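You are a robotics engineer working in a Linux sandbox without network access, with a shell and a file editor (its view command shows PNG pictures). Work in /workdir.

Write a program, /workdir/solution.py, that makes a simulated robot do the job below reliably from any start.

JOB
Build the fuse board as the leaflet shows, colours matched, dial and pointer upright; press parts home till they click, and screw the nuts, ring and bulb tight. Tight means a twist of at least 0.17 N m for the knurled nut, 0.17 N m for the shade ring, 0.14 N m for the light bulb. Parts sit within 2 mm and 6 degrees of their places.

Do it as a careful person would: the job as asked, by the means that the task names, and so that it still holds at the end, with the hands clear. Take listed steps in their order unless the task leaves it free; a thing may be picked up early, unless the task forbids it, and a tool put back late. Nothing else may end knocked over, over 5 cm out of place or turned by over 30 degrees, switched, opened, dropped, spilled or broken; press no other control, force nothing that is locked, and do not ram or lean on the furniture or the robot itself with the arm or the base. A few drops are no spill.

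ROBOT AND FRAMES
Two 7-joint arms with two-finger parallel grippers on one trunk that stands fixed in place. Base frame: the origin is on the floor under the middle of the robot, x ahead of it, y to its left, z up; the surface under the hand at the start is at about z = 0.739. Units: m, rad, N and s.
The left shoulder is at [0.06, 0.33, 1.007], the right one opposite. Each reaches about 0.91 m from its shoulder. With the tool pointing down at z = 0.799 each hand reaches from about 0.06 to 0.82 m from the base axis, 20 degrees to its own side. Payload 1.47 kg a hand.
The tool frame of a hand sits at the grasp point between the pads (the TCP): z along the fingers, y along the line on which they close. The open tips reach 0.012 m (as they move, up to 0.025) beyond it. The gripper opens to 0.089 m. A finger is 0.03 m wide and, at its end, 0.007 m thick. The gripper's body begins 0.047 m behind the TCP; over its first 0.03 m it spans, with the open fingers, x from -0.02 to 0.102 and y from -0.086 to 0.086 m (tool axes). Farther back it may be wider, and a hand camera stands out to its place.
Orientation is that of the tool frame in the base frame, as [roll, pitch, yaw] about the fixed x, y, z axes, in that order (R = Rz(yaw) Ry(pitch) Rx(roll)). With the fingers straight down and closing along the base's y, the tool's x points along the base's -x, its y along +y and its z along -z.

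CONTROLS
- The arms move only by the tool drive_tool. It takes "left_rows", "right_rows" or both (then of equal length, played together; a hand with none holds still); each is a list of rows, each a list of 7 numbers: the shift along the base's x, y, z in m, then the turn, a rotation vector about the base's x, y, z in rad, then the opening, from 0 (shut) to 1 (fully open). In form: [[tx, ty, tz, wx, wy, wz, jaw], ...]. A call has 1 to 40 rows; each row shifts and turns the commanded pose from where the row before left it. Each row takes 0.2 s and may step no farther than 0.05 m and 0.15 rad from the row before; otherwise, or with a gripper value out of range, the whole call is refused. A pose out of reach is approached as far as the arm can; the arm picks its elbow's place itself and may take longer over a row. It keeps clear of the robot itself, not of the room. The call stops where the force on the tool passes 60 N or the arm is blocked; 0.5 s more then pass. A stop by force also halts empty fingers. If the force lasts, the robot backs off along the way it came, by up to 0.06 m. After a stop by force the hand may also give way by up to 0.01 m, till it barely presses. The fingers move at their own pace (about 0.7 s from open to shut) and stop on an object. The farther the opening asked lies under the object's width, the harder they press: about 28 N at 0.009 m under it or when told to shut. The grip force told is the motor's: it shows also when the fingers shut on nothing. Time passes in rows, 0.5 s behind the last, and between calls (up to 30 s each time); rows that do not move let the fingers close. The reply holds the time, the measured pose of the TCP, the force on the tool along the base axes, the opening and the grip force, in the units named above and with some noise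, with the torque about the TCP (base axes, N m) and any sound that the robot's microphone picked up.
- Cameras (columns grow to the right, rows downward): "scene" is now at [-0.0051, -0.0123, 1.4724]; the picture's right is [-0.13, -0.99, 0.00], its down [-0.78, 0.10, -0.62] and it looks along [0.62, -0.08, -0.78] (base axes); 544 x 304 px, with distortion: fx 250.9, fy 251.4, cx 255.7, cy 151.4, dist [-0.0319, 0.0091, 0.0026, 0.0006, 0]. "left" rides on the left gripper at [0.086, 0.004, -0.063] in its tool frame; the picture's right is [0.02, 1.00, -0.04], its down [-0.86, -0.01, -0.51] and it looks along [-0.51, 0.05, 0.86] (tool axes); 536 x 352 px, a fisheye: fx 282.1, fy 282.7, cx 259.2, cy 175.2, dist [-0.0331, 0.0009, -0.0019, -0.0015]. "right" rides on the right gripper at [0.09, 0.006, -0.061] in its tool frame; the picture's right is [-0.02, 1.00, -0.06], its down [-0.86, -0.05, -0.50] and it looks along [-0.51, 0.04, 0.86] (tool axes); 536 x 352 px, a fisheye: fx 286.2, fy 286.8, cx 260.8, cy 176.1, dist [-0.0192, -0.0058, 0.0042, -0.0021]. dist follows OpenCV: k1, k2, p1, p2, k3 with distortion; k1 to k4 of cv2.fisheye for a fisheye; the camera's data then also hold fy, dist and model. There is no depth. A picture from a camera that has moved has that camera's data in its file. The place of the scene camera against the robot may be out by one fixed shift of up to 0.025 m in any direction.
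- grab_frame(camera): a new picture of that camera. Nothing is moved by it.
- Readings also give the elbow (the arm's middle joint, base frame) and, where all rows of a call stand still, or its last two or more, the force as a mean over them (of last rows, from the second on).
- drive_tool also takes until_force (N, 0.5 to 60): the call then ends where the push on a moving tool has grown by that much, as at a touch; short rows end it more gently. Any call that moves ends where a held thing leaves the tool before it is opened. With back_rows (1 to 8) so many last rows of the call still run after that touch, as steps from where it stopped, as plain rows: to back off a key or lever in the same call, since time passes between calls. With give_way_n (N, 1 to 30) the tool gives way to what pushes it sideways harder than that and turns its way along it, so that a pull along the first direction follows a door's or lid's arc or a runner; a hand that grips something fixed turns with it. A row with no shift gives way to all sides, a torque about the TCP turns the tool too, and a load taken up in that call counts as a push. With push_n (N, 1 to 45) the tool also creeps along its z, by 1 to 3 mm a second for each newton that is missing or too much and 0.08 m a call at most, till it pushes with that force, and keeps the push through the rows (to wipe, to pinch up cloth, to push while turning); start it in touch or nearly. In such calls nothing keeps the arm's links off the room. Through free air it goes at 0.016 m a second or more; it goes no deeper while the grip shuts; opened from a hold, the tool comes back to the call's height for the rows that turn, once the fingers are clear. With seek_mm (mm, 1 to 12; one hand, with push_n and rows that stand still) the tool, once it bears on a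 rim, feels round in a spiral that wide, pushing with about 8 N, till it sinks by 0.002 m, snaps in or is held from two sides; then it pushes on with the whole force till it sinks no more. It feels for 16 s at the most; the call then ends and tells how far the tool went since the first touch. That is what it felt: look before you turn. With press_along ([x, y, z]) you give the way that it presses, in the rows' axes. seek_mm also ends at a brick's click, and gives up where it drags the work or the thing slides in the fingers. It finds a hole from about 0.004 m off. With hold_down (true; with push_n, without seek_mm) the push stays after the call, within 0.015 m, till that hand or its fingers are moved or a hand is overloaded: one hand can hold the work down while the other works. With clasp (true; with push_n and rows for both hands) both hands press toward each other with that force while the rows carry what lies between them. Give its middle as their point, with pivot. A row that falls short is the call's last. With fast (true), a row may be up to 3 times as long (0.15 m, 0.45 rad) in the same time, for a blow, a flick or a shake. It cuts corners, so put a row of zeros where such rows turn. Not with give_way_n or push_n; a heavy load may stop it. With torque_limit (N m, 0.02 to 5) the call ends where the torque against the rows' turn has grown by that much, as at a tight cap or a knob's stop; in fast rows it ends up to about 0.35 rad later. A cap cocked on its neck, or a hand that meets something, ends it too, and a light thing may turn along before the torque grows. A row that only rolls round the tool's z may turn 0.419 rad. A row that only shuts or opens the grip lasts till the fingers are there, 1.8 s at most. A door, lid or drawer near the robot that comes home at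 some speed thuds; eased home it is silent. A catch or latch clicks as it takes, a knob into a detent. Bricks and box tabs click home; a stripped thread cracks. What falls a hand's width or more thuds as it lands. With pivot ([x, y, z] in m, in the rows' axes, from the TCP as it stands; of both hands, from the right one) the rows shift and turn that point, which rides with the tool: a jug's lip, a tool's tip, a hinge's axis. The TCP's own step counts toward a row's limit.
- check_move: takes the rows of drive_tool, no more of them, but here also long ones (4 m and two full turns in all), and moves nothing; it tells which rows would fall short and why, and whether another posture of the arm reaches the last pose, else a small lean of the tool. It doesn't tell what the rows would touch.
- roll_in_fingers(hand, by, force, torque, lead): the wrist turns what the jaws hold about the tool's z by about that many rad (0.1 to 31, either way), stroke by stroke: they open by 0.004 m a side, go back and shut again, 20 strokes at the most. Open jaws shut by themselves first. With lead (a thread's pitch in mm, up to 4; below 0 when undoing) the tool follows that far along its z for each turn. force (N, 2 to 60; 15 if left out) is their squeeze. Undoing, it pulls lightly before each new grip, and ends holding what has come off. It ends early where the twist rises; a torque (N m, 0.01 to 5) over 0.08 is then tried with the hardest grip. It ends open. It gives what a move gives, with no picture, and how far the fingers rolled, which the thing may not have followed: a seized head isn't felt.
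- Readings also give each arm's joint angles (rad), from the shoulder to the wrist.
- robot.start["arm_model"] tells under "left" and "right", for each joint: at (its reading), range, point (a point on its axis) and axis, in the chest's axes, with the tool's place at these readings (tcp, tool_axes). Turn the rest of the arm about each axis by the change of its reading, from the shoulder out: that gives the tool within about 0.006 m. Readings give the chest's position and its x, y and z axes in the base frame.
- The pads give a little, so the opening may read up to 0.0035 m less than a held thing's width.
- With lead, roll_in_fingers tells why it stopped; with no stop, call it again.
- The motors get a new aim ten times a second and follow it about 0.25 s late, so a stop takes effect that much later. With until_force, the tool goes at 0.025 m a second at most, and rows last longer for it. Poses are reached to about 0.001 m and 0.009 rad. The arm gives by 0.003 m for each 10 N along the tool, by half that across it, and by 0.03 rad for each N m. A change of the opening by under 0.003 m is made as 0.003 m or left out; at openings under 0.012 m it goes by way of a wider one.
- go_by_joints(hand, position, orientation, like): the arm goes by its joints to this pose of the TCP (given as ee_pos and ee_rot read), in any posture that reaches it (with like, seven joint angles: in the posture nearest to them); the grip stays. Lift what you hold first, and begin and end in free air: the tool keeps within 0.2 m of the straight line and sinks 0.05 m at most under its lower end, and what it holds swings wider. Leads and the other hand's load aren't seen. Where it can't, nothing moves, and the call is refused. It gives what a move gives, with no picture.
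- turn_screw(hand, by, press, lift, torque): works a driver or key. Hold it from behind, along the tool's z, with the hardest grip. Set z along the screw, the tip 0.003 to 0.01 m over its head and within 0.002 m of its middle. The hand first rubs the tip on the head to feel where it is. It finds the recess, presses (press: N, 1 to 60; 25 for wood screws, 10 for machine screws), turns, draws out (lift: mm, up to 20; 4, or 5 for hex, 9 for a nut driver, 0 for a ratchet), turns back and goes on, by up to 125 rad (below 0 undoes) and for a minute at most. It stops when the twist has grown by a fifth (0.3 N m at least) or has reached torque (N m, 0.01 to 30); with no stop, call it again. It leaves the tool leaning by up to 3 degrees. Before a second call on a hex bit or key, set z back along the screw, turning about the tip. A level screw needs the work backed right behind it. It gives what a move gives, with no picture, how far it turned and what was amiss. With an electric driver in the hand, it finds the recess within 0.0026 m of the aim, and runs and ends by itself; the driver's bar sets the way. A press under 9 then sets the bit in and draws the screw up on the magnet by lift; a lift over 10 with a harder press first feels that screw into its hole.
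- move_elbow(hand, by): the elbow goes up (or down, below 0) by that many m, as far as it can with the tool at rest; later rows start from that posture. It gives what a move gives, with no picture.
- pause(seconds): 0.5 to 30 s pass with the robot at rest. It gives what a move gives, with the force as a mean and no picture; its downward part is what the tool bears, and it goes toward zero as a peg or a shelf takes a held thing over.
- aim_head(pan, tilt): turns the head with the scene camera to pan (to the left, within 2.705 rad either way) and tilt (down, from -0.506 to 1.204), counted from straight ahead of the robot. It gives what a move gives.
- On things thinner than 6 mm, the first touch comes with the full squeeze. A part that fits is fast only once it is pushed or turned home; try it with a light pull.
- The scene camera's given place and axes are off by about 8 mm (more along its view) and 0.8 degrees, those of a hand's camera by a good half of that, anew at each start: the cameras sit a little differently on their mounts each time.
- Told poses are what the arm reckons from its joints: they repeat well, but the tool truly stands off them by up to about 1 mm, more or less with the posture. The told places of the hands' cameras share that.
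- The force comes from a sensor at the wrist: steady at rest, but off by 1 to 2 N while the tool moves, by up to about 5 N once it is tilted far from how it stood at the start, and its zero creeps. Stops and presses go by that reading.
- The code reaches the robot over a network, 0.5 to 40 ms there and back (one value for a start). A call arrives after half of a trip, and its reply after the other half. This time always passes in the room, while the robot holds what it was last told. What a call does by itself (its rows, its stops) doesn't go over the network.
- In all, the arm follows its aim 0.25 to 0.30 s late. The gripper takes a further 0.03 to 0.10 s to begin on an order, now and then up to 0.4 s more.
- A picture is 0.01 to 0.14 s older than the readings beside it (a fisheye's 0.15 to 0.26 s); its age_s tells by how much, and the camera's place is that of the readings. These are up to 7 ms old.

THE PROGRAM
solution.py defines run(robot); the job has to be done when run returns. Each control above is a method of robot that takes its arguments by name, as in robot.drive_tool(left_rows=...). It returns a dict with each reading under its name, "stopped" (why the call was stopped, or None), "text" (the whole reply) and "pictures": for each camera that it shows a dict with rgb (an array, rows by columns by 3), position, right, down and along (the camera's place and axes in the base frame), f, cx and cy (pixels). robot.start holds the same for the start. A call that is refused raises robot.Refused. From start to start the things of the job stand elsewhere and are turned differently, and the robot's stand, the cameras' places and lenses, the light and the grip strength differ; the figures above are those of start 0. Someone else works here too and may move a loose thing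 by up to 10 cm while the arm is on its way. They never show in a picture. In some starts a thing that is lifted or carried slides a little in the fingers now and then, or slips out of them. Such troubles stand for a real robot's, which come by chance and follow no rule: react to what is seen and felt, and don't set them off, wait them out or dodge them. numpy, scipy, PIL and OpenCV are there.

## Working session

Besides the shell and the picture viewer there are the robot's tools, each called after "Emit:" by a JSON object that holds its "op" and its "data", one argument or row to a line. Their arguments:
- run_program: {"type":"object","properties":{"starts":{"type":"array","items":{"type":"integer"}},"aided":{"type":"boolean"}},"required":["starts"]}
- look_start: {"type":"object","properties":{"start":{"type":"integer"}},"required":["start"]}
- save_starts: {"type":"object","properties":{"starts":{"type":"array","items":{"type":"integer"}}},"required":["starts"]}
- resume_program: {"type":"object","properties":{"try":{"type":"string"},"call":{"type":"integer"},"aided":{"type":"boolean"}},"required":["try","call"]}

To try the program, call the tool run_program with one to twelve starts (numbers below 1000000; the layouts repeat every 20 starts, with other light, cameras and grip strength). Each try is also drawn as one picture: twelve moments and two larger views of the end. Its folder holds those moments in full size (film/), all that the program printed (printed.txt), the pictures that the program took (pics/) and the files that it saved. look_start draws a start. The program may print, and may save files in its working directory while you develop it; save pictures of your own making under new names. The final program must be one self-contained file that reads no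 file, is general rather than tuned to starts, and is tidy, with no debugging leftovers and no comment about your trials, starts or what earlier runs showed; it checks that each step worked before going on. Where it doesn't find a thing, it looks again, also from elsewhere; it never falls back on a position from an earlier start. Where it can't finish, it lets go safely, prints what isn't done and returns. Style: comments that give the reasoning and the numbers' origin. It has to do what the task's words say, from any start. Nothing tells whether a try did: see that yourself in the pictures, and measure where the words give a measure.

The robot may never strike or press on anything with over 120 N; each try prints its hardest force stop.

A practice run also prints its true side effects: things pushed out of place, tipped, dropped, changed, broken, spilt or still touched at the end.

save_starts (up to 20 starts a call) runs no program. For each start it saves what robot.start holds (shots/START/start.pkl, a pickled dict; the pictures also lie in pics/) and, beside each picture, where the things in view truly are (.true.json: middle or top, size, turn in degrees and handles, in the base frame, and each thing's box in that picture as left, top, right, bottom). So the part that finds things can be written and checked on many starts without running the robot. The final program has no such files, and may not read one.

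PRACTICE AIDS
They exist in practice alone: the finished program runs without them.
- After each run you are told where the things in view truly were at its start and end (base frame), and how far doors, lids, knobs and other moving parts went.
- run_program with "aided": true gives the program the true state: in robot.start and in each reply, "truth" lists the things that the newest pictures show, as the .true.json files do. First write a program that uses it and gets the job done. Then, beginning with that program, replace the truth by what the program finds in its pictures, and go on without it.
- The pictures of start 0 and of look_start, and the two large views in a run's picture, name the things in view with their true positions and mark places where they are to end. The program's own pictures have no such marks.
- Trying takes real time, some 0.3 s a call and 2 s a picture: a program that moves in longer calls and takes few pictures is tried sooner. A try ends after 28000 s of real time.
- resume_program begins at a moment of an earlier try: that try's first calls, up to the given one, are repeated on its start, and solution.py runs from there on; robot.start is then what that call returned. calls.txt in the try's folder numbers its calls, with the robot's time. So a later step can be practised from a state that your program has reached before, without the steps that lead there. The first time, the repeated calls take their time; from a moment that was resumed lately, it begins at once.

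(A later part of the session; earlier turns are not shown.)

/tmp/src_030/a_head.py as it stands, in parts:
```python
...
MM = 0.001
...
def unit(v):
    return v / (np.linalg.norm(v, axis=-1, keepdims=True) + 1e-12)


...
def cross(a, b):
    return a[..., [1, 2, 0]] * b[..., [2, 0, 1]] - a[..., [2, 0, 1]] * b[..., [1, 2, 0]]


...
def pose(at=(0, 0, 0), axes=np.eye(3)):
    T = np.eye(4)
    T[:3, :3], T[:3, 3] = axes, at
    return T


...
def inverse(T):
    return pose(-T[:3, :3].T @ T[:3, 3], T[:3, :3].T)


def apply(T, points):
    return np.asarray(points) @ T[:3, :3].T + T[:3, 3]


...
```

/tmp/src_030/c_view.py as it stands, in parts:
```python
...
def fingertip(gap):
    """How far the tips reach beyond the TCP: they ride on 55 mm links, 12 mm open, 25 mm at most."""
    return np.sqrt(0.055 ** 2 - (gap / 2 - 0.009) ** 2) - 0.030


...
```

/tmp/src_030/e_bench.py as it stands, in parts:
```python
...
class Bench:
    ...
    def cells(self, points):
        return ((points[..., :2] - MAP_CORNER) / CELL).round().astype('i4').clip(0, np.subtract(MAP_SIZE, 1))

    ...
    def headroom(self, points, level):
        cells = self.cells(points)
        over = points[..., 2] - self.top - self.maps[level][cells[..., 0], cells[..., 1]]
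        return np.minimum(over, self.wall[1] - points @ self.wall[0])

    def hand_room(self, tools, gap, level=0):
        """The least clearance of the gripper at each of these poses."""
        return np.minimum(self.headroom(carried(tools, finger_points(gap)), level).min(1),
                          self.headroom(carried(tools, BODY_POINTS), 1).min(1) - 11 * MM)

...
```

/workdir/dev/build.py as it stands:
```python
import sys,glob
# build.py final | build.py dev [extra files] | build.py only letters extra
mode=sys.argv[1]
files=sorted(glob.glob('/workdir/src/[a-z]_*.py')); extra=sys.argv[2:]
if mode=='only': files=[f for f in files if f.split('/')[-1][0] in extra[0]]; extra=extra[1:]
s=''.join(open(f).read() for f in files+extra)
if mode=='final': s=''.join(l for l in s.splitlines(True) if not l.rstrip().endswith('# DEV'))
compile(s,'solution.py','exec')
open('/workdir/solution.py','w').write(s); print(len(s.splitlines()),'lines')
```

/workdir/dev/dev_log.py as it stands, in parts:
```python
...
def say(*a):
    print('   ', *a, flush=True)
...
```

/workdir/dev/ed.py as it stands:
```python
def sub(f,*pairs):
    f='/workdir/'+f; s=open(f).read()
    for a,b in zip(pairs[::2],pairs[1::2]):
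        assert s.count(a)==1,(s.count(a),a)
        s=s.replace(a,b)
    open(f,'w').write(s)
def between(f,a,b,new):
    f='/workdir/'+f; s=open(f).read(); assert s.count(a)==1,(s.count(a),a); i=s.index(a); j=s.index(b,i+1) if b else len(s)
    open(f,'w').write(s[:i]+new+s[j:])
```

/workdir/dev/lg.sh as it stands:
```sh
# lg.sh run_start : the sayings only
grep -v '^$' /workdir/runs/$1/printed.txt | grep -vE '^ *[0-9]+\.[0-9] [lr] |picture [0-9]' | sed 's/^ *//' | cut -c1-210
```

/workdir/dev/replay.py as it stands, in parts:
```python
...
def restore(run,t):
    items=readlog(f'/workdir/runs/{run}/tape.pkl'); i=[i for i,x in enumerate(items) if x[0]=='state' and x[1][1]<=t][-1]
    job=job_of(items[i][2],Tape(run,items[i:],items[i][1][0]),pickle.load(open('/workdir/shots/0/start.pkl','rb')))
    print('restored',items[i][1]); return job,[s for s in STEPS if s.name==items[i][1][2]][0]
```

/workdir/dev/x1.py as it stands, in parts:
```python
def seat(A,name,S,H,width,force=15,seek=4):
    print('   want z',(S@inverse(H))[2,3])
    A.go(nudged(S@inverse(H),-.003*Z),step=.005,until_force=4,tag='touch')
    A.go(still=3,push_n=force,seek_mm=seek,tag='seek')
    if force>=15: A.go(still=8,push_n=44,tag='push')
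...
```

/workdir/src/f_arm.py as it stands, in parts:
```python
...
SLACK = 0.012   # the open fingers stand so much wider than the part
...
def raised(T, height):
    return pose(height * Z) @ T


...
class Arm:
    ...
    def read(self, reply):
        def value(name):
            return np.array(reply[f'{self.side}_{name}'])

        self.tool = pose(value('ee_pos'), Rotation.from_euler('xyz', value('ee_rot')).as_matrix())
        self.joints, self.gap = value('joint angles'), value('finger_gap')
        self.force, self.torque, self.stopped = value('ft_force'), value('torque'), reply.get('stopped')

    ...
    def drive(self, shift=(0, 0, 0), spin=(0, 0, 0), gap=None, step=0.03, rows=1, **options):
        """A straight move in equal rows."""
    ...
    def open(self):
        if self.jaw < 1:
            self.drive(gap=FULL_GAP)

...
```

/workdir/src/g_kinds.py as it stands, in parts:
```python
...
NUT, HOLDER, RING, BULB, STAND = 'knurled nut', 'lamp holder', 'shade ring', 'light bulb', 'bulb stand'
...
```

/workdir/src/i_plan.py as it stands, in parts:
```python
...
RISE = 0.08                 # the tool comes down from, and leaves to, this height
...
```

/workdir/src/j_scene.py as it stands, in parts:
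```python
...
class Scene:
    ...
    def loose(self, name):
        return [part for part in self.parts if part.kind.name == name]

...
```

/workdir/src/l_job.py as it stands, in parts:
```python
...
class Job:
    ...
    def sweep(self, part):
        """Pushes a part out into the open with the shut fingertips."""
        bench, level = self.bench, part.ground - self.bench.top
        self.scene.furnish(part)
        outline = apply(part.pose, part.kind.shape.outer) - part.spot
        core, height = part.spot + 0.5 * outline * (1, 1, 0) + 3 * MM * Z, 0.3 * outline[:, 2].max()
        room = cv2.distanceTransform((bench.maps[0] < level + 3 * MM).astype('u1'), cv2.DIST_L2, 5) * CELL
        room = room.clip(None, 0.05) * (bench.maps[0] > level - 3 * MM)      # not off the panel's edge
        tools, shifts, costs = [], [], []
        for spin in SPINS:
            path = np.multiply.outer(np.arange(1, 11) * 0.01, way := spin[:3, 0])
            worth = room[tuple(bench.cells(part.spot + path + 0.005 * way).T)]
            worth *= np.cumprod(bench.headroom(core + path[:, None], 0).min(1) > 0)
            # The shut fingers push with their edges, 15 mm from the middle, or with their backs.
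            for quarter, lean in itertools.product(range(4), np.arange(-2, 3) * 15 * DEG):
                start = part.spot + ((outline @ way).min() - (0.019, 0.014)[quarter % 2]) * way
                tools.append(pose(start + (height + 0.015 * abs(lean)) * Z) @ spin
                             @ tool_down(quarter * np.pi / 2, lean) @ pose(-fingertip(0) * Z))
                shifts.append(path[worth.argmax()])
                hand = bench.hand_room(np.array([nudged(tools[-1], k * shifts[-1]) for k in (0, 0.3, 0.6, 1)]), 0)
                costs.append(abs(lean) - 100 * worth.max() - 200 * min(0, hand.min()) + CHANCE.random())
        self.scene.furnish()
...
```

```bash
cd /workdir && cat dev/only.py; cat > /tmp/t.py <<'EOF'
exec(open('/workdir/dev/replay.py').read())
job,step=restore('030_start28',2170)
sc=job.scene; part=sc.loose(NUT)[-1]
print('nut in board', apply(inverse(sc.board),part.spot)/MM, part.pose[:3,2]@sc.board[:3,:3])
job.hand_over=lambda p: sc.arms[0]
for a in sc.arms:
    a.park=lambda: None; a.travel=lambda j: None
    a.reach=lambda T,a=a,**k: (setattr(a,'tool',T), print('reach',a.side,apply(inverse(sc.board),apply(raised(T,-RISE),fingertip(0)*Z))/MM, (inverse(sc.board)@T)[:3,:3].round(2), sc.bench.hand_room(raised(T,-RISE)[None],0)))
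    a.drive=lambda *x,**k: None
t=time.time()
for i in range(3):
  try: job.sweep(part)
  except Gone as g: print(g, apply(inverse(sc.board),g.place)/MM, time.time()-t)
EOF
python3 /tmp/t.py; bash dev/lg.sh 030_start28 | sed -n '499,503p;569,575p'
```

```text
ONLY = (HOLDER, RING, BULB)
_build = Job.build
def _only(self):
    self.scene.seats = [s for s in self.scene.seats if s.step.name in ONLY]
    _build(self)
Job.build = _only
STEPS = STEPS[-3:] + STEPS[:-3]
restored (1464, 2161.9, 'knurled nut')
nut in board [ 89.0295 -64.2095  40.3722] [-0.9996  0.0293  0.    ]
reach left [ 90.1325 -32.8619  47.8208] [[ 0.04  1.    0.  ]
 [ 1.   -0.04 -0.  ]
 [ 0.    0.   -1.  ]] [-0.0174]
    SWEEP [-40.   0.   0.] lean 0
it had to be pushed into the open [  87.623  -104.1848   40.3722] 0.1958773136138916
reach left [ 87.9233 -95.6515  47.8208] [[ 0.04  1.    0.  ]
 [ 1.   -0.04 -0.  ]
 [ 0.    0.   -1.  ]] [0.0074]
    SWEEP [100.   0.   0.] lean 0
it had to be pushed into the open [92.5459 35.7286 40.3722] 0.39076900482177734
reach left [ 87.9233 -95.6515  47.8208] [[ 0.04  1.    0.  ]
 [ 1.   -0.04 -0.  ]
 [ 0.    0.   -1.  ]] [0.0074]
    SWEEP [100.   0.   0.] lean 0
it had to be pushed into the open [92.5459 35.7286 40.3722] 0.5851647853851318
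@ call 1457
===== knurled nut
confirm knurled nut 0.69 [0.66 0.71 0.99] rivals [('0.68', 90), ('0.47', 179), ('0.42', 0)] moved [ 0.2 -0.8] 
confirm knurled nut 0.55 [0.65 0.48 0.98] rivals [('0.55', 90), ('0.07', 0), ('0.00', 179)] moved [-0.8  0.1] 
knurled nut: no grip suited it; trying again
```

```bash
cd /workdir/dev && python3 - <<'EOF'
from ed import *
sub('src/l_job.py',
"""        tools, shifts, costs = [], [], []
""","""        holes = [apply(self.scene.board, seat.pose[:3, 3]) for seat in self.scene.seats if seat.step.home < 0]
        tools, shifts, costs = [], [], []
""",
"""            worth = room[tuple(bench.cells(part.spot + path + 0.005 * way).T)]
            worth *= np.cumprod(bench.headroom(core + path[:, None], 0).min(1) > 0)
""","""            free = bench.headroom(core + path[:, None], 0).min(1) > 0
            for hole in holes:
                free &= np.linalg.norm((part.spot + path - hole)[:, :2], axis=1) > 0.045
            worth = (room[tuple(bench.cells(part.spot + path).T)] - 0.05 * path @ way) * np.cumprod(free)
""")
EOF
cat > t_mend.py <<'EOF'

_twist = Arm.twist
POPPED = set()
def twist(arm, torque, width, axis):
    ok = _twist(arm, torque, width, axis)
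    if ok and width not in POPPED:
        POPPED.add(width); x = unit(cross(Z, arm.tool[:3, 1])); arm.drive(gap=0)
        for a in (0.03, -0.06, 0.09, -0.12):
            arm.drive(2 * MM * Z, a * x, pivot=[0, 0, -.03]); arm.drive(-2 * MM * Z, -a * x, pivot=[0, 0, -.03])
            if arm.ear.clicks < 0: arm.drive(3 * MM * Z); break
        arm.drive(gap=width + SLACK); say('FORCED POP', arm.ear.clicks)
    return ok
Arm.twist = twist
_approach = Job.approach
def approach(job, part, plan):
    if part.kind.name == RING and 'sweep' not in POPPED:
        POPPED.add('sweep'); job.sweep(part)
    return _approach(job, part, plan)
Job.approach = approach
EOF
cd .. && python3 dev/build.py dev dev/dev_log.py dev/only.py dev/t_mend.py
```

```text
2602 lines
```

Emit:
{"op": "run_program", "data": {
  "starts": [40,45,49,54],
  "aided": true
}}

```text
start 40: the program ran to its end; ended at 503 s after 442 calls; force stops 0; side effects: none; picture: runs/038_start40/film.png
truly, at the start (base frame, m): fuse board middle [0.677, -0.101, 0.772], turned -87.0 degrees; neutral block middle [0.434, 0.261, 0.748], turned -15.0 degrees; brass link middle [0.442, -0.178, 0.745], turned 33.0 degrees; red-marked fuse base middle [0.647, -0.435, 0.753], turned 89.0 degrees; red-marked fuse carrier middle [0.644, -0.492, 0.752], turned 83.0 degrees; pilot lamp middle [0.692, 0.17, 0.753], turned -145.0 degrees; blue-marked fuse base middle [0.759, 0.313, 0.753], turned -77.0 degrees; blue-marked fuse carrier middle [0.828, 0.075, 0.752], turned -107.0 degrees; pilot lamp middle [0.831, 0.0, 0.753], turned 74.0 degrees; yellow-marked fuse base middle [0.663, -0.382, 0.753], turned -85.0 degrees; yellow-marked fuse carrier middle [0.612, 0.286, 0.752], turned 71.0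 degrees; pilot lamp middle [0.689, 0.1, 0.753], turned 31.0 degrees; voltmeter middle [0.592, -0.306, 0.755], turned -119.0 degrees; selector knob middle [0.475, 0.194, 0.75], turned -73.0 degrees; cable bush middle [0.872, -0.539, 0.75], turned -16.0 degrees; cable bush middle [0.38, 0.002, 0.75], turned 161.0 degrees
truly, at the end (base frame, m): fuse board middle [0.677, -0.101, 0.772], turned -87.0 degrees; neutral block middle [0.434, 0.261, 0.748], turned -15.0 degrees; brass link middle [0.442, -0.178, 0.745], turned 33.0 degrees; red-marked fuse base middle [0.647, -0.435, 0.753], turned 89.0 degrees; red-marked fuse carrier middle [0.644, -0.492, 0.752], turned 83.0 degrees; pilot lamp middle [0.692, 0.17, 0.753], turned -145.0 degrees; blue-marked fuse base middle [0.759, 0.313, 0.753], turned -77.0 degrees; blue-marked fuse carrier middle [0.828, 0.075, 0.752], turned -107.0 degrees; pilot lamp middle [0.831, 0.0, 0.753], turned 74.0 degrees; yellow-marked fuse base middle [0.663, -0.382, 0.753], turned -85.0 degrees; yellow-marked fuse carrier middle [0.612, 0.286, 0.752], turned 71.0 degrees; pilot lamp middle [0.689, 0.1, 0.753], turned 31.0 degrees; voltmeter middle [0.592, -0.306, 0.755], turned -119.0 degrees; selector knob middle [0.475, 0.194, 0.75], turned -73.0 degrees; cable bush middle [0.872, -0.539, 0.75], turned -16.0 degrees; cable bush middle [0.38, 0.002, 0.75], turned 161.0 degrees

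start 45: the program ran to its end; ended at 618 s after 518 calls; force stops 0; side effects: none; picture: runs/038_start45/film.png
truly, at the start (base frame, m): fuse board middle [0.596, -0.096, 0.768], turned -90.0 degrees; neutral block middle [0.577, 0.209, 0.741], turned -57.0 degrees; brass link middle [0.481, -0.425, 0.738], turned -119.0 degrees; yellow-marked fuse base middle [0.513, -0.513, 0.746], turned 84.0 degrees; yellow-marked fuse carrier middle [0.363, -0.139, 0.745], turned 59.0 degrees; pilot lamp middle [0.723, 0.315, 0.746], turned 132.0 degrees; red-marked fuse base middle [0.412, 0.275, 0.746], turned 169.0 degrees; red-marked fuse carrier middle [0.526, -0.315, 0.745], turned -97.0 degrees; pilot lamp middle [0.805, 0.134, 0.746], turned -73.0 degrees; blue-marked fuse base middle [0.679, -0.371, 0.746], turned 160.0 degrees; blue-marked fuse carrier middle [0.715, 0.128, 0.745], turned 173.0 degrees; pilot lamp middle [0.36, 0.121, 0.746], turned -35.0 degrees; voltmeter middle [0.903, 0.252, 0.749], turned -70.0 degrees; selector knob middle [0.461, -0.36, 0.743], turned -75.0 degrees; cable bush middle [0.748, -0.133, 0.743], turned -167.0 degrees; cable bush middle [0.342, -0.195, 0.743], turned 9.0 degrees
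truly, at the end (base frame, m): fuse board middle [0.596, -0.097, 0.768], turned -90.0 degrees; neutral block middle [0.577, 0.209, 0.741], turned -57.0 degrees; brass link middle [0.481, -0.425, 0.738], turned -119.0 degrees; yellow-marked fuse base middle [0.513, -0.513, 0.746], turned 84.0 degrees; yellow-marked fuse carrier middle [0.363, -0.139, 0.745], turned 59.0 degrees; pilot lamp middle [0.723, 0.315, 0.746], turned 132.0 degrees; red-marked fuse base middle [0.412, 0.275, 0.746], turned 169.0 degrees; red-marked fuse carrier middle [0.526, -0.315, 0.745], turned -97.0 degrees; pilot lamp middle [0.805, 0.134, 0.746], turned -73.0 degrees; blue-marked fuse base middle [0.679, -0.371, 0.746], turned 160.0 degrees; blue-marked fuse carrier middle [0.715, 0.128, 0.745], turned 173.0 degrees; pilot lamp middle [0.36, 0.121, 0.746], turned -35.0 degrees; voltmeter middle [0.903, 0.252, 0.749], turned -70.0 degrees; selector knob middle [0.461, -0.36, 0.743], turned -75.0 degrees; cable bush middle [0.748, -0.133, 0.743], turned -167.0 degrees; cable bush middle [0.342, -0.195, 0.743], turned 9.0 degrees

start 49: the program ran to its end; ended at 1114 s after 774 calls; force stops 0; side effects: none; picture: runs/038_start49/film.png
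truly, at the start (base frame, m): fuse board middle [0.61, 0.04, 0.777], turned -93.0 degrees; neutral block middle [0.412, -0.321, 0.75], turned 94.0 degrees; brass link middle [0.337, -0.179, 0.747], turned -33.0 degrees; blue-marked fuse base middle [0.662, 0.3, 0.755], turned 161.0 degrees; blue-marked fuse carrier middle [0.429, 0.261, 0.754], turned -21.0 degrees; pilot lamp middle [0.579, 0.519, 0.755], turned -46.0 degrees; yellow-marked fuse base middle [0.52, 0.29, 0.755], turned -32.0 degrees; yellow-marked fuse carrier middle [0.858, -0.371, 0.754], turned 69.0 degrees; pilot lamp middle [0.722, 0.261, 0.755], turned -12.0 degrees; red-marked fuse base middle [0.511, 0.464, 0.755], turned -9.0 degrees; red-marked fuse carrier middle [0.393, 0.08, 0.754], turned 86.0 degrees; pilot lamp middle [0.697, 0.449, 0.755], turned -142.0 degrees; voltmeter middle [0.625, -0.224, 0.758], turned -101.0 degrees; selector knob middle [0.645, -0.425, 0.752], turned -174.0 degrees; cable bush middle [0.39, -0.03, 0.752], turned -1.0 degrees; cable bush middle [0.746, -0.17, 0.752], turned 139.0 degrees
truly, at the end (base frame, m): fuse board middle [0.605, 0.045, 0.777], turned -94.0 degrees; neutral block middle [0.412, -0.321, 0.75], turned 94.0 degrees; brass link middle [0.337, -0.179, 0.747], turned -33.0 degrees; blue-marked fuse base middle [0.662, 0.3, 0.755], turned 161.0 degrees; blue-marked fuse carrier middle [0.429, 0.261, 0.754], turned -21.0 degrees; yellow-marked fuse base middle [0.52, 0.29, 0.755], turned -32.0 degrees; yellow-marked fuse carrier middle [0.858, -0.371, 0.754], turned 69.0 degrees; pilot lamp middle [0.722, 0.261, 0.755], turned -12.0 degrees; red-marked fuse base middle [0.511, 0.464, 0.755], turned -9.0 degrees; red-marked fuse carrier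 middle [0.393, 0.08, 0.754], turned 86.0 degrees; voltmeter middle [0.625, -0.224, 0.758], turned -101.0 degrees; selector knob middle [0.645, -0.425, 0.752], turned -174.0 degrees; cable bush middle [0.39, -0.03, 0.752], turned -1.0 degrees; cable bush middle [0.746, -0.17, 0.752], turned 139.0 degrees; knurled nut middle [0.572, -0.282, 0.75], turned 7.0 degrees; knurled nut middle [0.764, -0.03, 0.75], turned -175.0 degrees

start 54: the program ran to its end; ended at 945 s after 858 calls; force stops 0; side effects: none; picture: runs/038_start54/film.png
truly, at the start (base frame, m): fuse board middle [0.606, -0.026, 0.786], turned -79.0 degrees; neutral block middle [0.362, -0.193, 0.758], turned 179.0 degrees; brass link middle [0.389, 0.144, 0.755], turned -21.0 degrees; yellow-marked fuse base middle [0.678, 0.441, 0.764], turned -83.0 degrees; yellow-marked fuse carrier middle [0.675, 0.217, 0.763], turned -101.0 degrees; pilot lamp middle [0.602, 0.369, 0.764], turned -98.0 degrees; blue-marked fuse base middle [0.528, 0.439, 0.764], turned 153.0 degrees; blue-marked fuse carrier middle [0.513, 0.277, 0.763], turned 31.0 degrees; pilot lamp middle [0.791, 0.285, 0.764], turned -99.0 degrees; red-marked fuse base middle [0.422, 0.019, 0.764], turned 12.0 degrees; red-marked fuse carrier middle [0.362, -0.448, 0.763], turned -88.0 degrees; pilot lamp middle [0.581, 0.262, 0.764], turned 152.0 degrees; voltmeter middle [0.655, -0.259, 0.767], turned -116.0 degrees; selector knob middle [0.461, -0.246, 0.76], turned 42.0 degrees; cable bush middle [0.779, -0.113, 0.76], turned -15.0 degrees; cable bush middle [0.782, 0.381, 0.76], turned 1.0 degrees
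truly, at the end (base frame, m): fuse board middle [0.606, -0.026, 0.786], turned -79.0 degrees; neutral block middle [0.362, -0.193, 0.758], turned 179.0 degrees; brass link middle [0.389, 0.144, 0.755], turned -21.0 degrees; yellow-marked fuse base middle [0.678, 0.441, 0.764], turned -83.0 degrees; yellow-marked fuse carrier middle [0.675, 0.217, 0.763], turned -101.0 degrees; pilot lamp middle [0.602, 0.369, 0.764], turned -98.0 degrees; blue-marked fuse base middle [0.528, 0.439, 0.764], turned 153.0 degrees; blue-marked fuse carrier middle [0.513, 0.277, 0.763], turned 31.0 degrees; pilot lamp middle [0.791, 0.285, 0.764], turned -99.0 degrees; red-marked fuse base middle [0.422, 0.019, 0.764], turned 12.0 degrees; red-marked fuse carrier middle [0.362, -0.448, 0.763], turned -88.0 degrees; pilot lamp middle [0.581, 0.262, 0.764], turned 152.0 degrees; voltmeter middle [0.655, -0.259, 0.767], turned -116.0 degrees; selector knob middle [0.461, -0.246, 0.76], turned 42.0 degrees; cable bush middle [0.779, -0.113, 0.76], turned -15.0 degrees; cable bush middle [0.782, 0.381, 0.76], turned 1.0 degrees
```

```bash
cd /workdir; for s in 40 45 49 54; do echo "--- $s"; bash dev/lg.sh 038_start$s | grep -E "SWEEP|MEND|FORCED|trying|PRESS|fastened|Stopped|Not done|built|Trace|Error|REFUSED|line " | cut -c1-120; done
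```

```text
--- 40
PRESS lamp holder lean 0 touch 1.0 end -0.1 0
fastened lamp holder None
SWEEP [  5.1764 -19.3185   0.    ] lean 0
shade ring: it had to be pushed into the open; trying again
REFUSED right {'hand': 'right', 'position': [0.7399906557119661, -0.2083182635749673, 0.893278974615457], 'like': [0.215
FORCED POP -1
MEND lamp holder
PRESS shade ring lean 0 touch -0.1 end -0.1 0
fastened shade ring None
FORCED POP -1
MEND lamp holder
PRESS light bulb lean 0 touch -0.2 end -0.2 0
fastened light bulb None
The fuse board is built.
--- 45
PRESS lamp holder lean 0 touch 2.3 end 1.3 0
fastened lamp holder None
SWEEP [8.6603 5.     0.    ] lean 0
shade ring: it had to be pushed into the open; trying again
MEND lamp holder
PRESS shade ring lean 0 touch 1.0 end 1.0 0
FORCED POP -1
MEND lamp holder
PRESS shade ring lean 0 touch 0.9 end 0.9 0
fastened shade ring None
FORCED POP -1
MEND lamp holder
PRESS light bulb lean 0 touch 0.7 end 0.7 0
fastened light bulb None
The fuse board is built.
--- 49
PRESS lamp holder lean 0 touch 2.6 end 1.3 0
fastened lamp holder None
SWEEP [-96.5926 -25.8819   0.    ] lean 0
shade ring: it had to be pushed into the open; trying again
FORCED POP -1
MEND lamp holder
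shade ring: a fitted part has come loose; trying again
MEND lamp holder
shade ring: a fitted part has come loose; trying again
MEND lamp holder
shade ring: something is in the way; trying again
shade ring: something is in the way; trying again
shade ring: something is in the way; trying again
shade ring: something is in the way; trying again
shade ring: something is in the way; trying again
shade ring: something is in the way; trying again
shade ring: something is in the way; trying again
shade ring: something is in the way; trying again
shade ring: something is in the way; trying again
shade ring: something is in the way; trying again
shade ring: something is in the way; trying again
shade ring: something is in the way; trying again
shade ring: something is in the way; trying again
Stopped: the shade ring could not be fitted.
Not done: shade ring, light bulb, the lamp holder may have come loose
--- 54
PRESS lamp holder lean 0 touch 0.6 end -0.5 0
fastened lamp holder None
SWEEP [ 43.3013 -25.       0.    ] lean 0
shade ring: it had to be pushed into the open; trying again
FORCED POP -1
MEND lamp holder
PRESS shade ring lean 0 touch -0.6 end -0.6 0
fastened shade ring None
light bulb: it slipped out of the fingers; trying again
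PRESS light bulb lean 0 touch -4.0 end -4.0 0
light bulb: it has left its seat; trying again
light bulb: it was not where it had been; trying again
REFUSED left {'hand': 'left', 'position': [0.6880407127122342, -0.13207975521757778, 0.9571751167191624], 'like': [1.216
PRESS light bulb lean 32 touch 1.1 end 1.1 0
PRESS light bulb lean 32 touch 0.4 end 0.4 0
FORCED POP 0
PRESS light bulb lean 32 touch 0.4 end 0.4 0
fastened light bulb None
The fuse board is built.
```

```bash
cd /workdir && cat dev/cx.sh; grep -n "FORCED POP" -B8 -A42 runs/038_start49/printed.txt | sed 's/drive //; s/^[0-9]*[-:]//' | cut -c1-130
```

```text
# cx.sh run pattern before after [nth]
grep -v '^$' /workdir/runs/$1/printed.txt | sed 's/until_force=4/uf/; s/, / /g; s/ real .*//; s/stopped in row \([0-9]*\) ([a-z]* hand):/row\1/; s/d=\[0.0 0.0 0.0\]//; s/^ *//' > /tmp/cx.txt
n=$(grep -nE "$2" /tmp/cx.txt | sed -n "${5:-1}p" | cut -d: -f1); sed -n "$((n-$3)),$((n+$4))p" /tmp/cx.txt | cut -c1-230; echo ---
 308.0 r pivot=[0.0006966749629240265, -0.0016095360787155982, -0.0] d=[0.0, 0.0, 0.0] [669.5, -90.1, 819.5] F [-0.3, -3.0, 0.1] g
 309.0 r d=[0.0, 0.0, 0.0] [669.1, -88.6, 819.5] F [-0.2, 0.1, -0.3] g56.8 
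    twists [0.11 0.12 0.15 0.15 0.16 0.17 0.17 0.18 0.18 0.18 0.2  0.21 0.22 0.23 0.22 0.21 0.23 0.22 0.22 0.22 0.22 0.46 0.44]
 310.7 r d=[0.0, 0.0, 0.0] [669.6, -89.5, 819.8] F [-1.1, -2.2, 2.1] g45.2 
 311.5 r pivot=[0, 0, -0.03] d=[0.0, 0.0, 2.0] [669.7, -89.3, 822.0] F [0.0, -1.4, -0.2] g45.2  heard: pop
 312.3 r pivot=[0, 0, -0.03] d=[0.0, 0.0, -2.0] [669.6, -88.1, 820.9] F [-0.7, -0.5, 2.6] g45.2 
 313.2 r d=[0.0, 0.0, 3.0] [669.5, -88.3, 821.3] F [0.3, -0.3, -0.9] g45.2 
 314.2 r d=[0.0, 0.0, 0.0] [669.5, -88.1, 822.7] F [-0.1, 0.0, -0.3] g56.8 
    FORCED POP -1
 315.5 r d=[0.0, 0.0, 53.0] [670.2, -88.8, 875.6] F [-0.3, 0.2, -0.2] g57.1 
 316.7 r d=[0.0, 0.0, 0.0] [670.2, -88.9, 875.1] F [-0.2, 0.0, -0.4] g88.7 
 317.5 r d=[0.0, 0.0, 0.0] [670.2, -88.9, 875.2] F [-0.1, 0.0, -0.3] g88.7 
    picture 23 real 321 cpu 23
    board moved [-6.8  3.6] -1.07 agree 0.65
    seated 
 319.8 r go_by [612.8, -100.7, 909.9] F [0.9, 0.8, 1.2] g88.7 
 320.6 r d=[0.0, 0.0, 0.0] [612.7, -100.6, 910.1] F [0.9, 0.8, 1.2] g88.7 
    picture 24 real 324 cpu 23
 321.4 r d=[0.0, 0.0, 0.0] [612.7, -100.7, 910.0] F [1.0, 0.8, 1.2] g88.7 
    picture 25 real 325 cpu 23
    board moved [ 2.5 -0.9] -0.15 agree 0.82
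    MEND lamp holder
 323.1 r go_by [652.2, -94.7, 926.3] F [2.1, 1.8, 2.3] g88.7 
 323.9 r d=[0.5, -0.5, 0.6] [653.4, -96.1, 927.7] F [2.3, 1.1, 2.1] g68.7 
 324.6 r d=[-0.7, 0.9, -0.8] [652.9, -95.4, 926.4] F [2.3, 1.2, 2.3] g68.7 
 325.4 r d=[-0.2, 0.2, 0.5] [652.2, -95.2, 926.8] F [2.3, 1.0, 2.4] g68.7 
 329.8 r until_force=4 d=[0.5, 0.0, -94.9] [652.5, -94.6, 832.2] F [2.3, 1.2, 2.3] g68.7 
 331.4 r until_force=4 d=[0.2, -0.6, -8.3] [652.1, -95.5, 824.1] F [2.4, 1.1, 2.2] g68.7 
 332.3 r d=[0.0, 0.0, 0.0] [652.5, -96.1, 824.3] F [3.2, -0.2, 2.7] g46.2 
 333.1 r until_force=4 d=[0.2, 0.9, -3.4] [653.7, -95.5, 821.9] F [3.5, -1.2, 4.7] g46.2 
 334.3 r until_force=4 d=[-1.0, 0.3, -9.0] [653.5, -95.5, 821.0] F [3.0, -0.6, 3.4] g46.2 stopped in row 3 (right hand): FORCE
 335.8 r d=[0.0, 0.0, 0.0] [653.0, -95.8, 821.3] F [4.8, -0.7, 2.3] g45.2 
 336.8 r d=[-2.5, -1.0, -6.0] [652.9, -95.8, 821.0] F [5.1, -1.2, 9.2] g45.2 
 337.8 r d=[-2.4, -1.2, -6.0] [652.5, -96.0, 820.9] F [5.7, -0.7, 16.2] g45.2 
 338.7 r d=[-2.1, -1.0, -6.0] [652.2, -96.1, 820.4] F [6.1, -0.2, 22.3] g45.2 
 339.7 r d=[-1.9, -0.7, -6.0] [652.0, -96.2, 820.2] F [7.6, 0.7, 28.0] g45.2 
 340.7 r d=[-1.1, -0.3, -6.0] [651.8, -96.2, 820.0] F [5.5, -0.3, 35.3] g45.2 
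 342.0 r d=[-4.0, -1.8, -13.0] [652.0, -96.2, 820.4] F [2.2, -0.2, 6.1] g45.2 stopped in row 1 (right hand): the arm was blocked
 342.8 r d=[-0.2, 0.5, 2.1] [651.9, -96.2, 820.4] F [2.9, 0.3, 3.4] g45.2 
 343.7 r d=[0.0, 0.0, 0.0] [651.7, -95.9, 820.5] F [2.5, 1.1, 2.4] g69.4 
 345.5 r d=[0.0, 0.0, 106.4] [651.9, -96.9, 926.8] F [2.2, 1.6, 2.2] g69.4 
 346.5 r d=[0.0, 0.0, 0.0] [652.0, -95.6, 926.9] F [2.3, 1.1, 2.3] g88.7 
 347.3 r d=[0.0, 0.0, 0.0] [652.0, -95.6, 926.8] F [2.4, 1.1, 2.3] g88.7 
    picture 26 real 353 cpu 23
    board moved [ 0.7 -0.3] -0.12 agree 0.82
shade ring: a fitted part has come loose; trying again
    @ call 283
 349.1 r go_by [615.4, -102.2, 910.2] F [0.7, 1.0, 1.3] g88.7 
 349.9 r d=[0.0, 0.0, 0.0] [615.7, -102.2, 909.8] F [0.7, 1.0, 1.2] g88.7 
    picture 27 real 355 cpu 23
 350.7 r d=[0.0, 0.0, 0.0] [615.6, -102.3, 909.8] F [0.8, 1.0, 1.3] g88.7 
```

```bash
cd /workdir && bash dev/cx.sh 038_start49 "PRESS lamp holder" 18 0; bash dev/cx.sh 038_start49 "MEND" 0 18 2 | tail -12; bash dev/cx.sh 038_start49 "MEND" 0 18 3 | tail -11; bash dev/cx.sh 038_start49 "something is in" 32 0 1 | grep -v "picture\|confirm" | head -26
```

```text
98.1 r drive  [671.6 -96.0 884.6] F [0.8 -0.3 0.3] g88.7 
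picture 15
board moved [0.1 0. ] 0.01 agree 0.84
seated 
99.6 r drive d=[-1.4 4.5 12.1] [669.8 -92.6 896.7] F [0.0 0.0 0.0] g0.0 
100.4 r drive d=[0.4 1.1 0.0] [670.4 -90.9 896.4] F [0.1 0.1 -0.1] g0.0 
101.2 r drive d=[-0.2 -0.6 0.3] [669.9 -91.3 896.4] F [0.0 0.2 -0.2] g0.0 
103.6 r drive uf d=[0.3 -0.2 -43.5] [669.5 -91.1 852.5] F [0.1 0.1 0.0] g0.0 
105.2 r drive uf d=[0.7 -0.4 -9.3] [671.2 -91.8 849.8] F [-0.3 0.0 0.5] g0.0 row5 FORCE
106.2 r drive d=[-2.5 -1.0 -6.0] [670.1 -92.0 849.6] F [2.8 0.4 6.2] g0.0 
107.2 r drive d=[-1.0 -0.8 -6.0] [670.1 -92.1 849.3] F [0.6 0.1 12.9] g0.0 
108.2 r drive d=[-2.1 -0.9 -6.0] [669.9 -92.2 849.1] F [1.5 0.8 18.5] g0.0 
109.1 r drive d=[-1.6 -0.6 -6.0] [670.1 -93.1 848.4] F [0.2 -0.5 25.3] g0.0 
110.1 r drive d=[-2.3 -1.2 -6.0] [669.7 -92.1 847.8] F [1.9 1.0 30.4] g0.0  heard: snap
111.1 r drive d=[7.8 3.1 16.4] [670.3 -91.8 848.1] F [-4.0 -1.0 15.7] g0.0 
111.9 r drive d=[2.0 1.0 8.4] [670.6 -91.7 848.3] F [-3.0 -1.2 6.4] g0.0 
112.7 r drive d=[0.3 0.1 3.2] [670.6 -91.7 848.5] F [-0.6 -0.4 2.3] g0.0 
113.8 r drive uf d=[-0.4 0.2 -5.3] [670.6 -91.7 848.5] F [0.3 -0.2 0.8] g0.0 row3 FORCE
PRESS lamp holder lean 0 touch 2.6 end 1.3 0
---
363.0 r drive uf d=[-0.3 0.5 -3.0] [652.7 -95.2 822.1] F [3.3 -0.9 4.8] g46.2 
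364.1 r drive uf d=[-0.4 0.4 -9.2] [652.4 -95.4 820.9] F [3.0 -0.9 3.6] g46.2 row3 FORCE
365.6 r drive  [652.5 -95.6 821.1] F [2.9 -2.1 3.4] g44.9 
366.6 r drive d=[-2.5 -1.0 -6.0] [651.9 -95.8 821.0] F [4.7 -1.8 9.3] g44.9 
367.6 r drive d=[-1.6 -0.8 -6.0] [651.9 -95.9 820.9] F [3.9 -1.6 17.0] g44.9 
368.6 r drive d=[-2.0 -0.7 -6.0] [651.5 -95.9 820.5] F [3.9 -2.1 23.4] g44.9 
369.5 r drive d=[-2.0 -1.0 -6.0] [651.4 -96.0 820.3] F [4.7 -1.4 30.2] g44.9 
370.5 r drive d=[-1.6 -0.6 -6.0] [651.2 -96.0 820.0] F [5.6 -0.6 35.7] g44.9 
371.8 r drive d=[-4.1 -1.9 -14.0] [651.2 -96.1 820.4] F [2.0 -0.6 6.0] g44.9 row1 the arm was blocked
372.6 r drive d=[0.2 0.8 1.4] [651.3 -96.0 820.4] F [1.2 -1.8 4.7] g44.9 
373.5 r drive  [652.1 -95.4 820.1] F [2.5 1.2 2.2] g68.7 
---
393.4 r drive uf d=[-0.5 0.1 -9.2] [652.6 -94.4 821.1] F [2.9 -0.1 3.5] g45.9 row3 FORCE
394.9 r drive  [652.4 -95.1 821.3] F [4.3 -1.8 3.8] g43.9 
395.9 r drive d=[-2.5 -1.0 -6.0] [652.1 -95.2 821.2] F [4.8 -1.1 9.4] g43.9 
396.9 r drive d=[-2.3 -0.6 -6.0] [651.7 -95.3 820.9] F [5.2 -1.5 16.5] g43.9 
397.9 r drive d=[-2.1 -0.8 -6.0] [651.4 -95.7 820.5] F [5.9 -1.2 22.7] g43.9 
398.8 r drive d=[-1.7 -0.7 -6.0] [651.4 -95.7 820.4] F [4.4 -2.1 30.9] g43.9 
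399.8 r drive d=[-2.5 -1.1 -6.0] [651.2 -95.8 820.1] F [7.1 -0.8 36.6] g43.9 
401.1 r drive d=[-4.5 -1.7 -13.3] [651.1 -95.8 820.4] F [1.5 -0.3 6.3] g43.9 row1 the arm was blocked
401.9 r drive d=[-0.5 0.8 1.4] [651.1 -95.7 820.5] F [2.9 -0.8 3.6] g43.9 
402.9 r drive  [651.2 -94.7 820.3] F [2.4 1.1 2.2] g67.3 
---
406.4 r drive  [651.0 -95.1 926.6] F [2.4 1.2 2.2] g88.7 
board moved [ 1.1 -0.5] -0.07 agree 0.80
===== shade ring
plan 1.93 right lean 0>0 w45.0 o57.0 False [0.3    0.0025 0.7681] None
409.4 r go_by [663.1 -90.0 906.9] F [-0.3 -0.1 -0.3] g88.7 
410.2 r drive  [663.4 -89.9 906.9] F [-0.2 0.0 -0.2] g88.7 
plan 1.84 right lean 0>0 w45.0 o57.0 False [0.3    0.0025 0.7681] None
411.3 r drive d=[-0.0 0.7 0.1] [663.3 -89.6 906.9] F [0.0 0.0 -0.3] g56.8 
414.3 r drive uf d=[0.1 0.4 -59.9] [663.4 -89.0 847.1] F [0.1 0.1 -0.2] g56.8 
417.1 r drive uf d=[-0.0 -0.2 -20.1] [663.6 -89.2 827.2] F [-0.3 0.0 -0.5] g56.8 
418.6 r drive  [662.8 -88.5 827.7] F [-0.6 2.1 -0.3] g45.2 
419.6 r drive d=[0.0 0.0 1.5] [662.7 -88.6 828.1] F [0.0 2.9 -1.3] g45.2 
420.6 r drive d=[0.0 0.0 1.5] [663.0 -88.5 829.4] F [-1.3 2.6 -1.1] g45.2 
421.6 r drive d=[0.0 0.0 1.5] [663.0 -88.7 831.0] F [-0.1 1.8 -1.2] g45.2 
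422.5 r drive d=[0.0 0.0 1.5] [663.2 -88.9 833.9] F [-0.6 0.4 -0.5] g45.2 
423.5 r drive d=[0.0 0.0 1.5] [663.2 -89.3 835.0] F [-0.2 0.0 -0.8] g45.2 
424.9 r drive d=[0.0 0.0 80.0] [663.0 -89.5 915.3] F [0.0 0.1 -0.8] g45.2 
427.1 r go_by DQ=[-0.17 -0.0 0.17 0.0 0.0 -0.0 -0.0] [299.2 1.8 847.7] F [-0.2 0.0 -1.0] g45.2 
430.4 r drive uf d=[0.8 0.7 -71.6] [301.3 2.6 793.2] F [-0.2 -0.2 0.3] g45.2 row13 FORCE
set down at 25.1
431.5 r drive  [301.4 2.8 793.2] F [-0.2 0.0 -0.3] g45.2 
432.7 r drive d=[0.0 0.0 54.9] [300.9 2.0 848.3] F [-0.2 -0.1 -1.0] g45.2 
435.0 r go_by [663.4 -89.1 907.1] F [-0.1 0.2 -1.0] g45.2 
438.6 r drive uf d=[-0.0 -0.1 -72.1] [663.1 -89.5 834.7] F [-0.3 0.1 -0.8] g45.2 
439.7 r drive uf d=[0.3 0.3 -11.7] [663.2 -88.8 833.1] F [-0.6 0.4 -0.8] g45.2 row3 FORCE
set down at 6.1
```

```bash
cd /workdir && bash dev/lg.sh 038_start54 | sed -n '/light bulb: it slipped/,$p' | grep -v "^board\|^@\|=====\|END" | cut -c1-170 | head -90
```

```text
light bulb: it slipped out of the fingers; trying again
plan 1.05 right lean -11>68 w48.0 o60.0 True [ 0.6842 -0.1315  0.8724] None
confirm light bulb 0.64 [0.98 0.61 0.7 ] rivals [('0.43', 78), ('0.30', 0)] moved [-0.8  0.1] 
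plan 1.03 right lean -11>68 w48.0 o60.0 True [ 0.6897 -0.1269  0.8724] None
in hand [0.76 0.56 0.42 0.32 0.21] px 5.2 
in hand [0.76 0.59 0.24 0.56 0.39] px 0.8 
insert left 12.5 of 20.3
seated 
stroke 0 at 3.3 N -0.1 drag -0.4
stroke 1 at -8.4 N 0.2 drag -0.1
stroke 2 at 3.7 N -0.4 drag 0.1
stroke 3 at -8.9 N -0.1 drag -0.3
stroke 4 at -0.2 N 3.2 drag -0.3
stroke 5 at -12.2 N -1.0 drag -0.5
stroke 6 at -3.4 N 2.9 drag 0.1
stroke 7 at -17.9 N 0.1 drag -0.0
stroke 8 at 2.3 N -0.3 drag -0.3
stroke 9 at -24.0 N 0.3 drag 0.0
stroke 10 at 8.4 N -0.3 drag -0.0
stroke 11 at -29.6 N 0.1 drag -0.3
stroke 12 at 14.2 N -0.2 drag 0.1
stroke 13 at -35.6 N 0.3 drag -0.2
stroke 14 at 20.4 N -0.3 drag 0.2
stroke 15 at -42.1 N 0.5 drag -0.1
twists [0.01 0.01 0.   0.01 0.   0.01 0.   0.01 0.   0.01 0.01]
seated 
PRESS light bulb lean 0 touch -4.0 end -4.0 0
light bulb: it has left its seat; trying again
plan 2.75 right lean -38>41 w48.0 o60.0 False [0.3295 0.0348 0.7853] None
confirm light bulb 0.21 [0.08 0.4  0.72] rivals [] moved [ 0.2 -0.8] 
found light bulb [0.7794 0.0118 0.7491] 0.72 tilt 78
light bulb: it was not where it had been; trying again
plan 2.03 left lean -18>60 w48.0 o54.0 True [ 0.6925 -0.1274  0.8741] None
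confirm light bulb 0.77 [0.95 0.79 0.82] rivals [('0.77', 78), ('0.37', 0)] moved [0.8 1.1] 
plan 1.72 left lean 33>-45 w48.0 o54.0 True [ 0.688  -0.1321  0.8772] None
confirm light bulb 0.79 [0.96 0.7  0.95] rivals [('0.79', 78), ('0.34', 0)] moved [-0.1 -0.1] 
plan 1.67 left lean 33>-45 w48.0 o54.0 True [ 0.688  -0.1321  0.8772] None
in hand [0.78 0.64 0.34 0.42 0.33] px 1.0 
REFUSED left {'hand': 'left', 'position': [0.6880407127122342, -0.13207975521757778, 0.9571751167191624], 'like': [1.2166453054472157, 0.9107983128143236, -0.933292463888
in hand [0.81 0.66 0.5  0.46 0.39] px 1.6 
insert left 12.6 of 20.3
seated 
stroke 0 at 7.5 N 2.6 drag 1.4
stroke 1 at -5.3 N 3.7 drag 0.7
stroke 2 at 7.3 N 2.7 drag 0.4
stroke 3 at -5.2 N 1.7 drag 0.5
stroke 4 at 7.4 N 2.1 drag 0.3
stroke 5 at -5.4 N 2.1 drag 0.7
stroke 6 at 7.3 N 3.0 drag 0.9
stroke 7 at -5.2 N 2.6 drag 0.7
stroke 8 at 7.1 N 2.8 drag 0.5
stroke 9 at -5.5 N 2.3 drag 1.4
stroke 10 at 7.4 N 3.2 drag 1.0
stroke 11 at -5.1 N 2.7 drag 0.8
stroke 12 at 7.7 N 3.3 drag 0.2
stroke 13 at -5.4 N 3.0 drag 1.4
stroke 14 at 7.4 N 2.1 drag 1.0
stroke 15 at -5.2 N 2.4 drag 0.6
twists [ 0.    0.    0.    0.01  0.    0.02  0.01  0.    0.   -0.01  0.  ]
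seated 
PRESS light bulb lean 32 touch 1.1 end 1.1 0
seated 
stroke 0 at 6.6 N 2.3 drag 1.4
stroke 1 at -6.7 N 2.8 drag 1.7
stroke 2 at 6.5 N 2.6 drag 1.7
stroke 3 at -6.4 N 2.8 drag 2.1
stroke 4 at 6.7 N 2.9 drag 1.6
stroke 5 at -6.3 N 2.4 drag 1.8
stroke 6 at 6.5 N 3.1 drag 1.6
twists [0.11 0.11 0.12 0.13 0.14 0.12 0.13 0.14 0.  ]
seated 
PRESS light bulb lean 32 touch 0.4 end 0.4 0
seated 
stroke 0 at 6.6 N 2.4 drag 1.7
stroke 1 at -6.2 N 3.3 drag 1.9
stroke 2 at 6.6 N 2.9 drag 1.9
stroke 3 at -6.2 N 2.7 drag 0.8
stroke 4 at 6.9 N 2.7 drag 2.1
stroke 5 at -6.4 N 2.9 drag 2.3
stroke 6 at 6.8 N 3.2 drag 2.5
twists [0.18 0.39 0.35]
FORCED POP 0
seated 
PRESS light bulb lean 32 touch 0.4 end 0.4 0
fastened light bulb None
The fuse board is built.
```

```bash
cd /workdir && bash dev/cx.sh 038_start54 "insert left 12.5" 24 22 | cut -c1-140; cat dev/pics.py | head -20
```

```text
373.2 r go_by [727.9 -227.2 867.5] F [0.4 -0.3 0.0] g88.5 
373.9 r drive  [727.9 -227.2 867.7] F [0.4 -0.1 0.0] g88.7 
picture 30
confirm light bulb 0.64 [0.98 0.61 0.7 ] rivals [('0.43' 78) ('0.30' 0)] moved [-0.8  0.1] 
plan 1.03 right lean -11>68 w48.0 o60.0 True [ 0.6897 -0.1269  0.8724] None
375.4 r drive d=[-0.1 0.2 0.1] [727.9 -227.3 867.9] F [0.5 -0.1 0.0] g59.5 
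378.6 r drive uf d=[-0.1 0.3 -60.1] [727.7 -227.3 807.6] F [0.3 0.1 0.2] g59.5 
381.1 r drive uf d=[0.1 0.3 -19.8] [727.8 -227.4 788.2] F [0.4 0.0 0.2] g59.5 
382.6 r drive  [727.9 -227.6 788.2] F [0.4 0.1 0.1] g47.5 
383.4 r drive  [727.9 -227.6 788.2] F [0.4 -0.1 0.1] g47.5 
picture 31
in hand [0.76 0.56 0.42 0.32 0.21] px 5.2 
384.8 r drive d=[0.0 0.0 80.0] [727.4 -227.3 868.1] F [0.4 0.2 -0.1] g47.5 
386.4 r go_by [727.3 -227.5 898.0] F [0.6 0.0 -0.2] g47.5 
389.8 r go_by [690.3 -127.1 952.1] F [0.4 -0.1 -0.2] g47.5 
390.5 r drive  [690.2 -127.1 952.2] F [0.4 -0.1 -0.3] g47.5 
picture 32
in hand [0.76 0.59 0.24 0.56 0.39] px 0.8 
board moved [-0.6 -0.1] -0.18 agree 0.49
391.7 r drive d=[-1.6 0.1 -47.1] [688.6 -127.4 905.1] F [0.0 -0.1 0.0] g47.5 
392.5 r drive d=[0.0 0.4 -0.0] [687.8 -126.3 905.2] F [0.3 0.0 -0.2] g47.5 
393.2 r drive d=[0.8 -0.7 -0.1] [688.6 -127.8 905.1] F [0.3 0.0 -0.1] g47.5 
394.2 r drive uf d=[0.0 0.8 -8.0] [688.8 -126.8 897.0] F [0.4 0.1 0.0] g47.5 
395.9 r drive uf d=[-0.2 -0.2 -11.4] [688.6 -126.9 885.3] F [0.2 0.0 -0.2] g47.5 
insert left 12.5 of 20.3
396.9 r drive  [688.5 -126.9 885.1] F [0.4 0.0 0.0] g54.5 
398.2 r drive d=[0.0 0.0 72.2] [688.8 -126.6 957.8] F [0.4 -0.1 -0.2] g54.5 
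399.4 r drive  [688.8 -126.6 957.8] F [0.4 0.0 0.1] g88.7 
400.1 r drive  [688.8 -126.6 957.8] F [0.5 0.0 0.2] g88.7 
picture 33
board moved [-0.3 -0.3] 0.02 agree 0.78
seated 
402.2 r go_by [676.3 -155.6 968.1] F [0.7 0.2 0.0] g88.7 
404.1 r go_by [694.3 -140.4 931.5] F [0.2 0.0 0.0] g88.7 
404.8 r drive d=[0.1 0.5 0.1] [694.3 -140.3 931.5] F [0.4 0.1 0.0] g60.0 
405.6 r drive d=[0.1 0.4 0.1] [694.4 -139.4 931.8] F [0.4 0.0 0.1] g60.0 
406.3 r drive d=[0.0 -0.5 -0.2] [694.5 -140.4 931.7] F [0.5 0.1 0.1] g60.0 
408.8 r drive uf d=[-0.1 0.5 -42.1] [694.5 -139.6 889.1] F [0.5 0.0 0.2] g60.0 
410.2 r drive uf d=[-0.1 -0.3 -7.5] [695.1 -139.5 881.8] F [0.5 0.0 0.2] g60.0 
411.5 r drive  [695.1 -139.6 881.7] F [0.6 0.2 0.5] g60.0 
412.7 r drive d=[-10.8 -2.0 0.0] [684.1 -142.1 881.8] F [0.4 0.1 0.0] g60.0 
413.4 r drive d=[0.9 -3.4 -0.1] [684.9 -144.3 882.3] F [0.7 1.4 0.8] g60.5 
415.2 r drive d=[21.6 4.0 0.0] [706.5 -140.8 881.5] F [1.0 0.2 0.3] g60.0 
stroke 0 at 3.3 N -0.1 drag -0.4
415.9 r drive d=[-0.7 3.9 0.0] [705.4 -137.4 881.6] F [0.4 -0.1 0.2] g60.0 
416.7 r drive d=[-0.2 3.7 0.1] [705.2 -133.1 881.7] F [0.7 -0.1 0.1] g60.0 
417.4 r drive d=[-0.2 1.0 0.0] [705.3 -131.9 882.1] F [0.7 -0.3 0.1] g60.0 
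---
exec(open('/workdir/dev/load.py').read())
# pics.py scale cols run:n,n,n ...
ims=[]
for a in sys.argv[3:]:
    run,ns=a.split(':'); L=readlog(f'/workdir/runs/{run}/log.pkl')
    for n in map(int,ns.split(',')):
        im=overlay(mkview(L[n]),[],k=float(sys.argv[1])); cv2.putText(im,str(n),(3,14),0,.5,(0,255,0),1); ims.append(im)
sheet(ims,int(sys.argv[2]))
```

```bash
cd /workdir && cat dev/load.py; python3 dev/pics.py 1.0 2 038_start54:30,31,32,33
```

```text
import os
os.environ['OPENBLAS_NUM_THREADS']='1'
import glob,pickle,sys,time,json
for _f in sorted(glob.glob('/workdir/src/[a-y]_*.py')): exec(compile(open(_f).read(),_f,'exec'))
np.set_printoptions(precision=4,suppress=True,linewidth=160)
def overlay(view,items,k=3,crop=None,size=None,mask=False):
    im=view.rgb[...,::-1].copy(); im=(255*(im/255)**.75).astype('u1')
    if mask: im[view.valid==0,2]=120
    x0=y0=0
    if crop is not None:
        c=view.project(crop[0]); h=int(crop[1]*view.focal[0]/np.linalg.norm(crop[0]-view.eye))+2
        x0,y0=int(c[0])-h,int(c[1])-h; k=size/(2*h)
        im=cv2.warpAffine(im,np.array([[1,0,-x0],[0,1,-y0]],float),(2*h,2*h)); im=cv2.resize(im,(size,size),interpolation=cv2.INTER_CUBIC)
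    else: im=cv2.resize(im,None,fx=k,fy=k,interpolation=cv2.INTER_CUBIC)
    for sh,T in items:
        for p in view.project(view.outline(sh,T)[0]):
            x,y=((p-(x0,y0)+.5)*k-.5).round().astype(int); cv2.circle(im,(int(x),int(y)),1 if k>2.5 else 0,(0,255,0),-1)
    return im[::-1,::-1].copy()
def sheet(ims,cols,out='/workdir/v/a.png'):
    h=max(i.shape[0] for i in ims); w=max(i.shape[1] for i in ims)
    M=np.zeros((-(-len(ims)//cols)*h,cols*w,3),np.uint8)
    for k,i in enumerate(ims): M[k//cols*h:k//cols*h+i.shape[0],k%cols*w:k%cols*w+i.shape[1]]=i if i.ndim==3 else i[...,None]
    cv2.imwrite(out,M)
def toolpose(rep,n): return pose(rep[n+'_ee_pos'],Rotation.from_euler('xyz',rep[n+'_ee_rot']).as_matrix())
def readlog(path):
    out=[]
    with open(path,'rb') as f:
        while True:
            try: out.append(pickle.load(f))
            except EOFError: return out
def mkview(item):
    side,g,r,err=item; v=View(g['pictures'][side],side,toolpose(r,side),r[side+'_finger_gap'],err); v.truth=g.get('truth',[]); return v
def survey(s):
    L=readlog(glob.glob(f'/workdir/runs/00[89]_start{s}/log.pkl')[0]); vs=[mkview(i) for i in L]; tr={}
    for v in vs:
        for t in v.truth: tr[t['name'],tuple(np.round(t['centre'],2))]=t
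    b=[t for t in tr.values() if t['name']=='fuse board'][0]
    return vs,list(tr.values()),pose((*b['centre'][:2],b['foot_top_z'][0]))@turn(b['yaw']*DEG*Z),(b['size'][0]+b['size'][1])/.55
```

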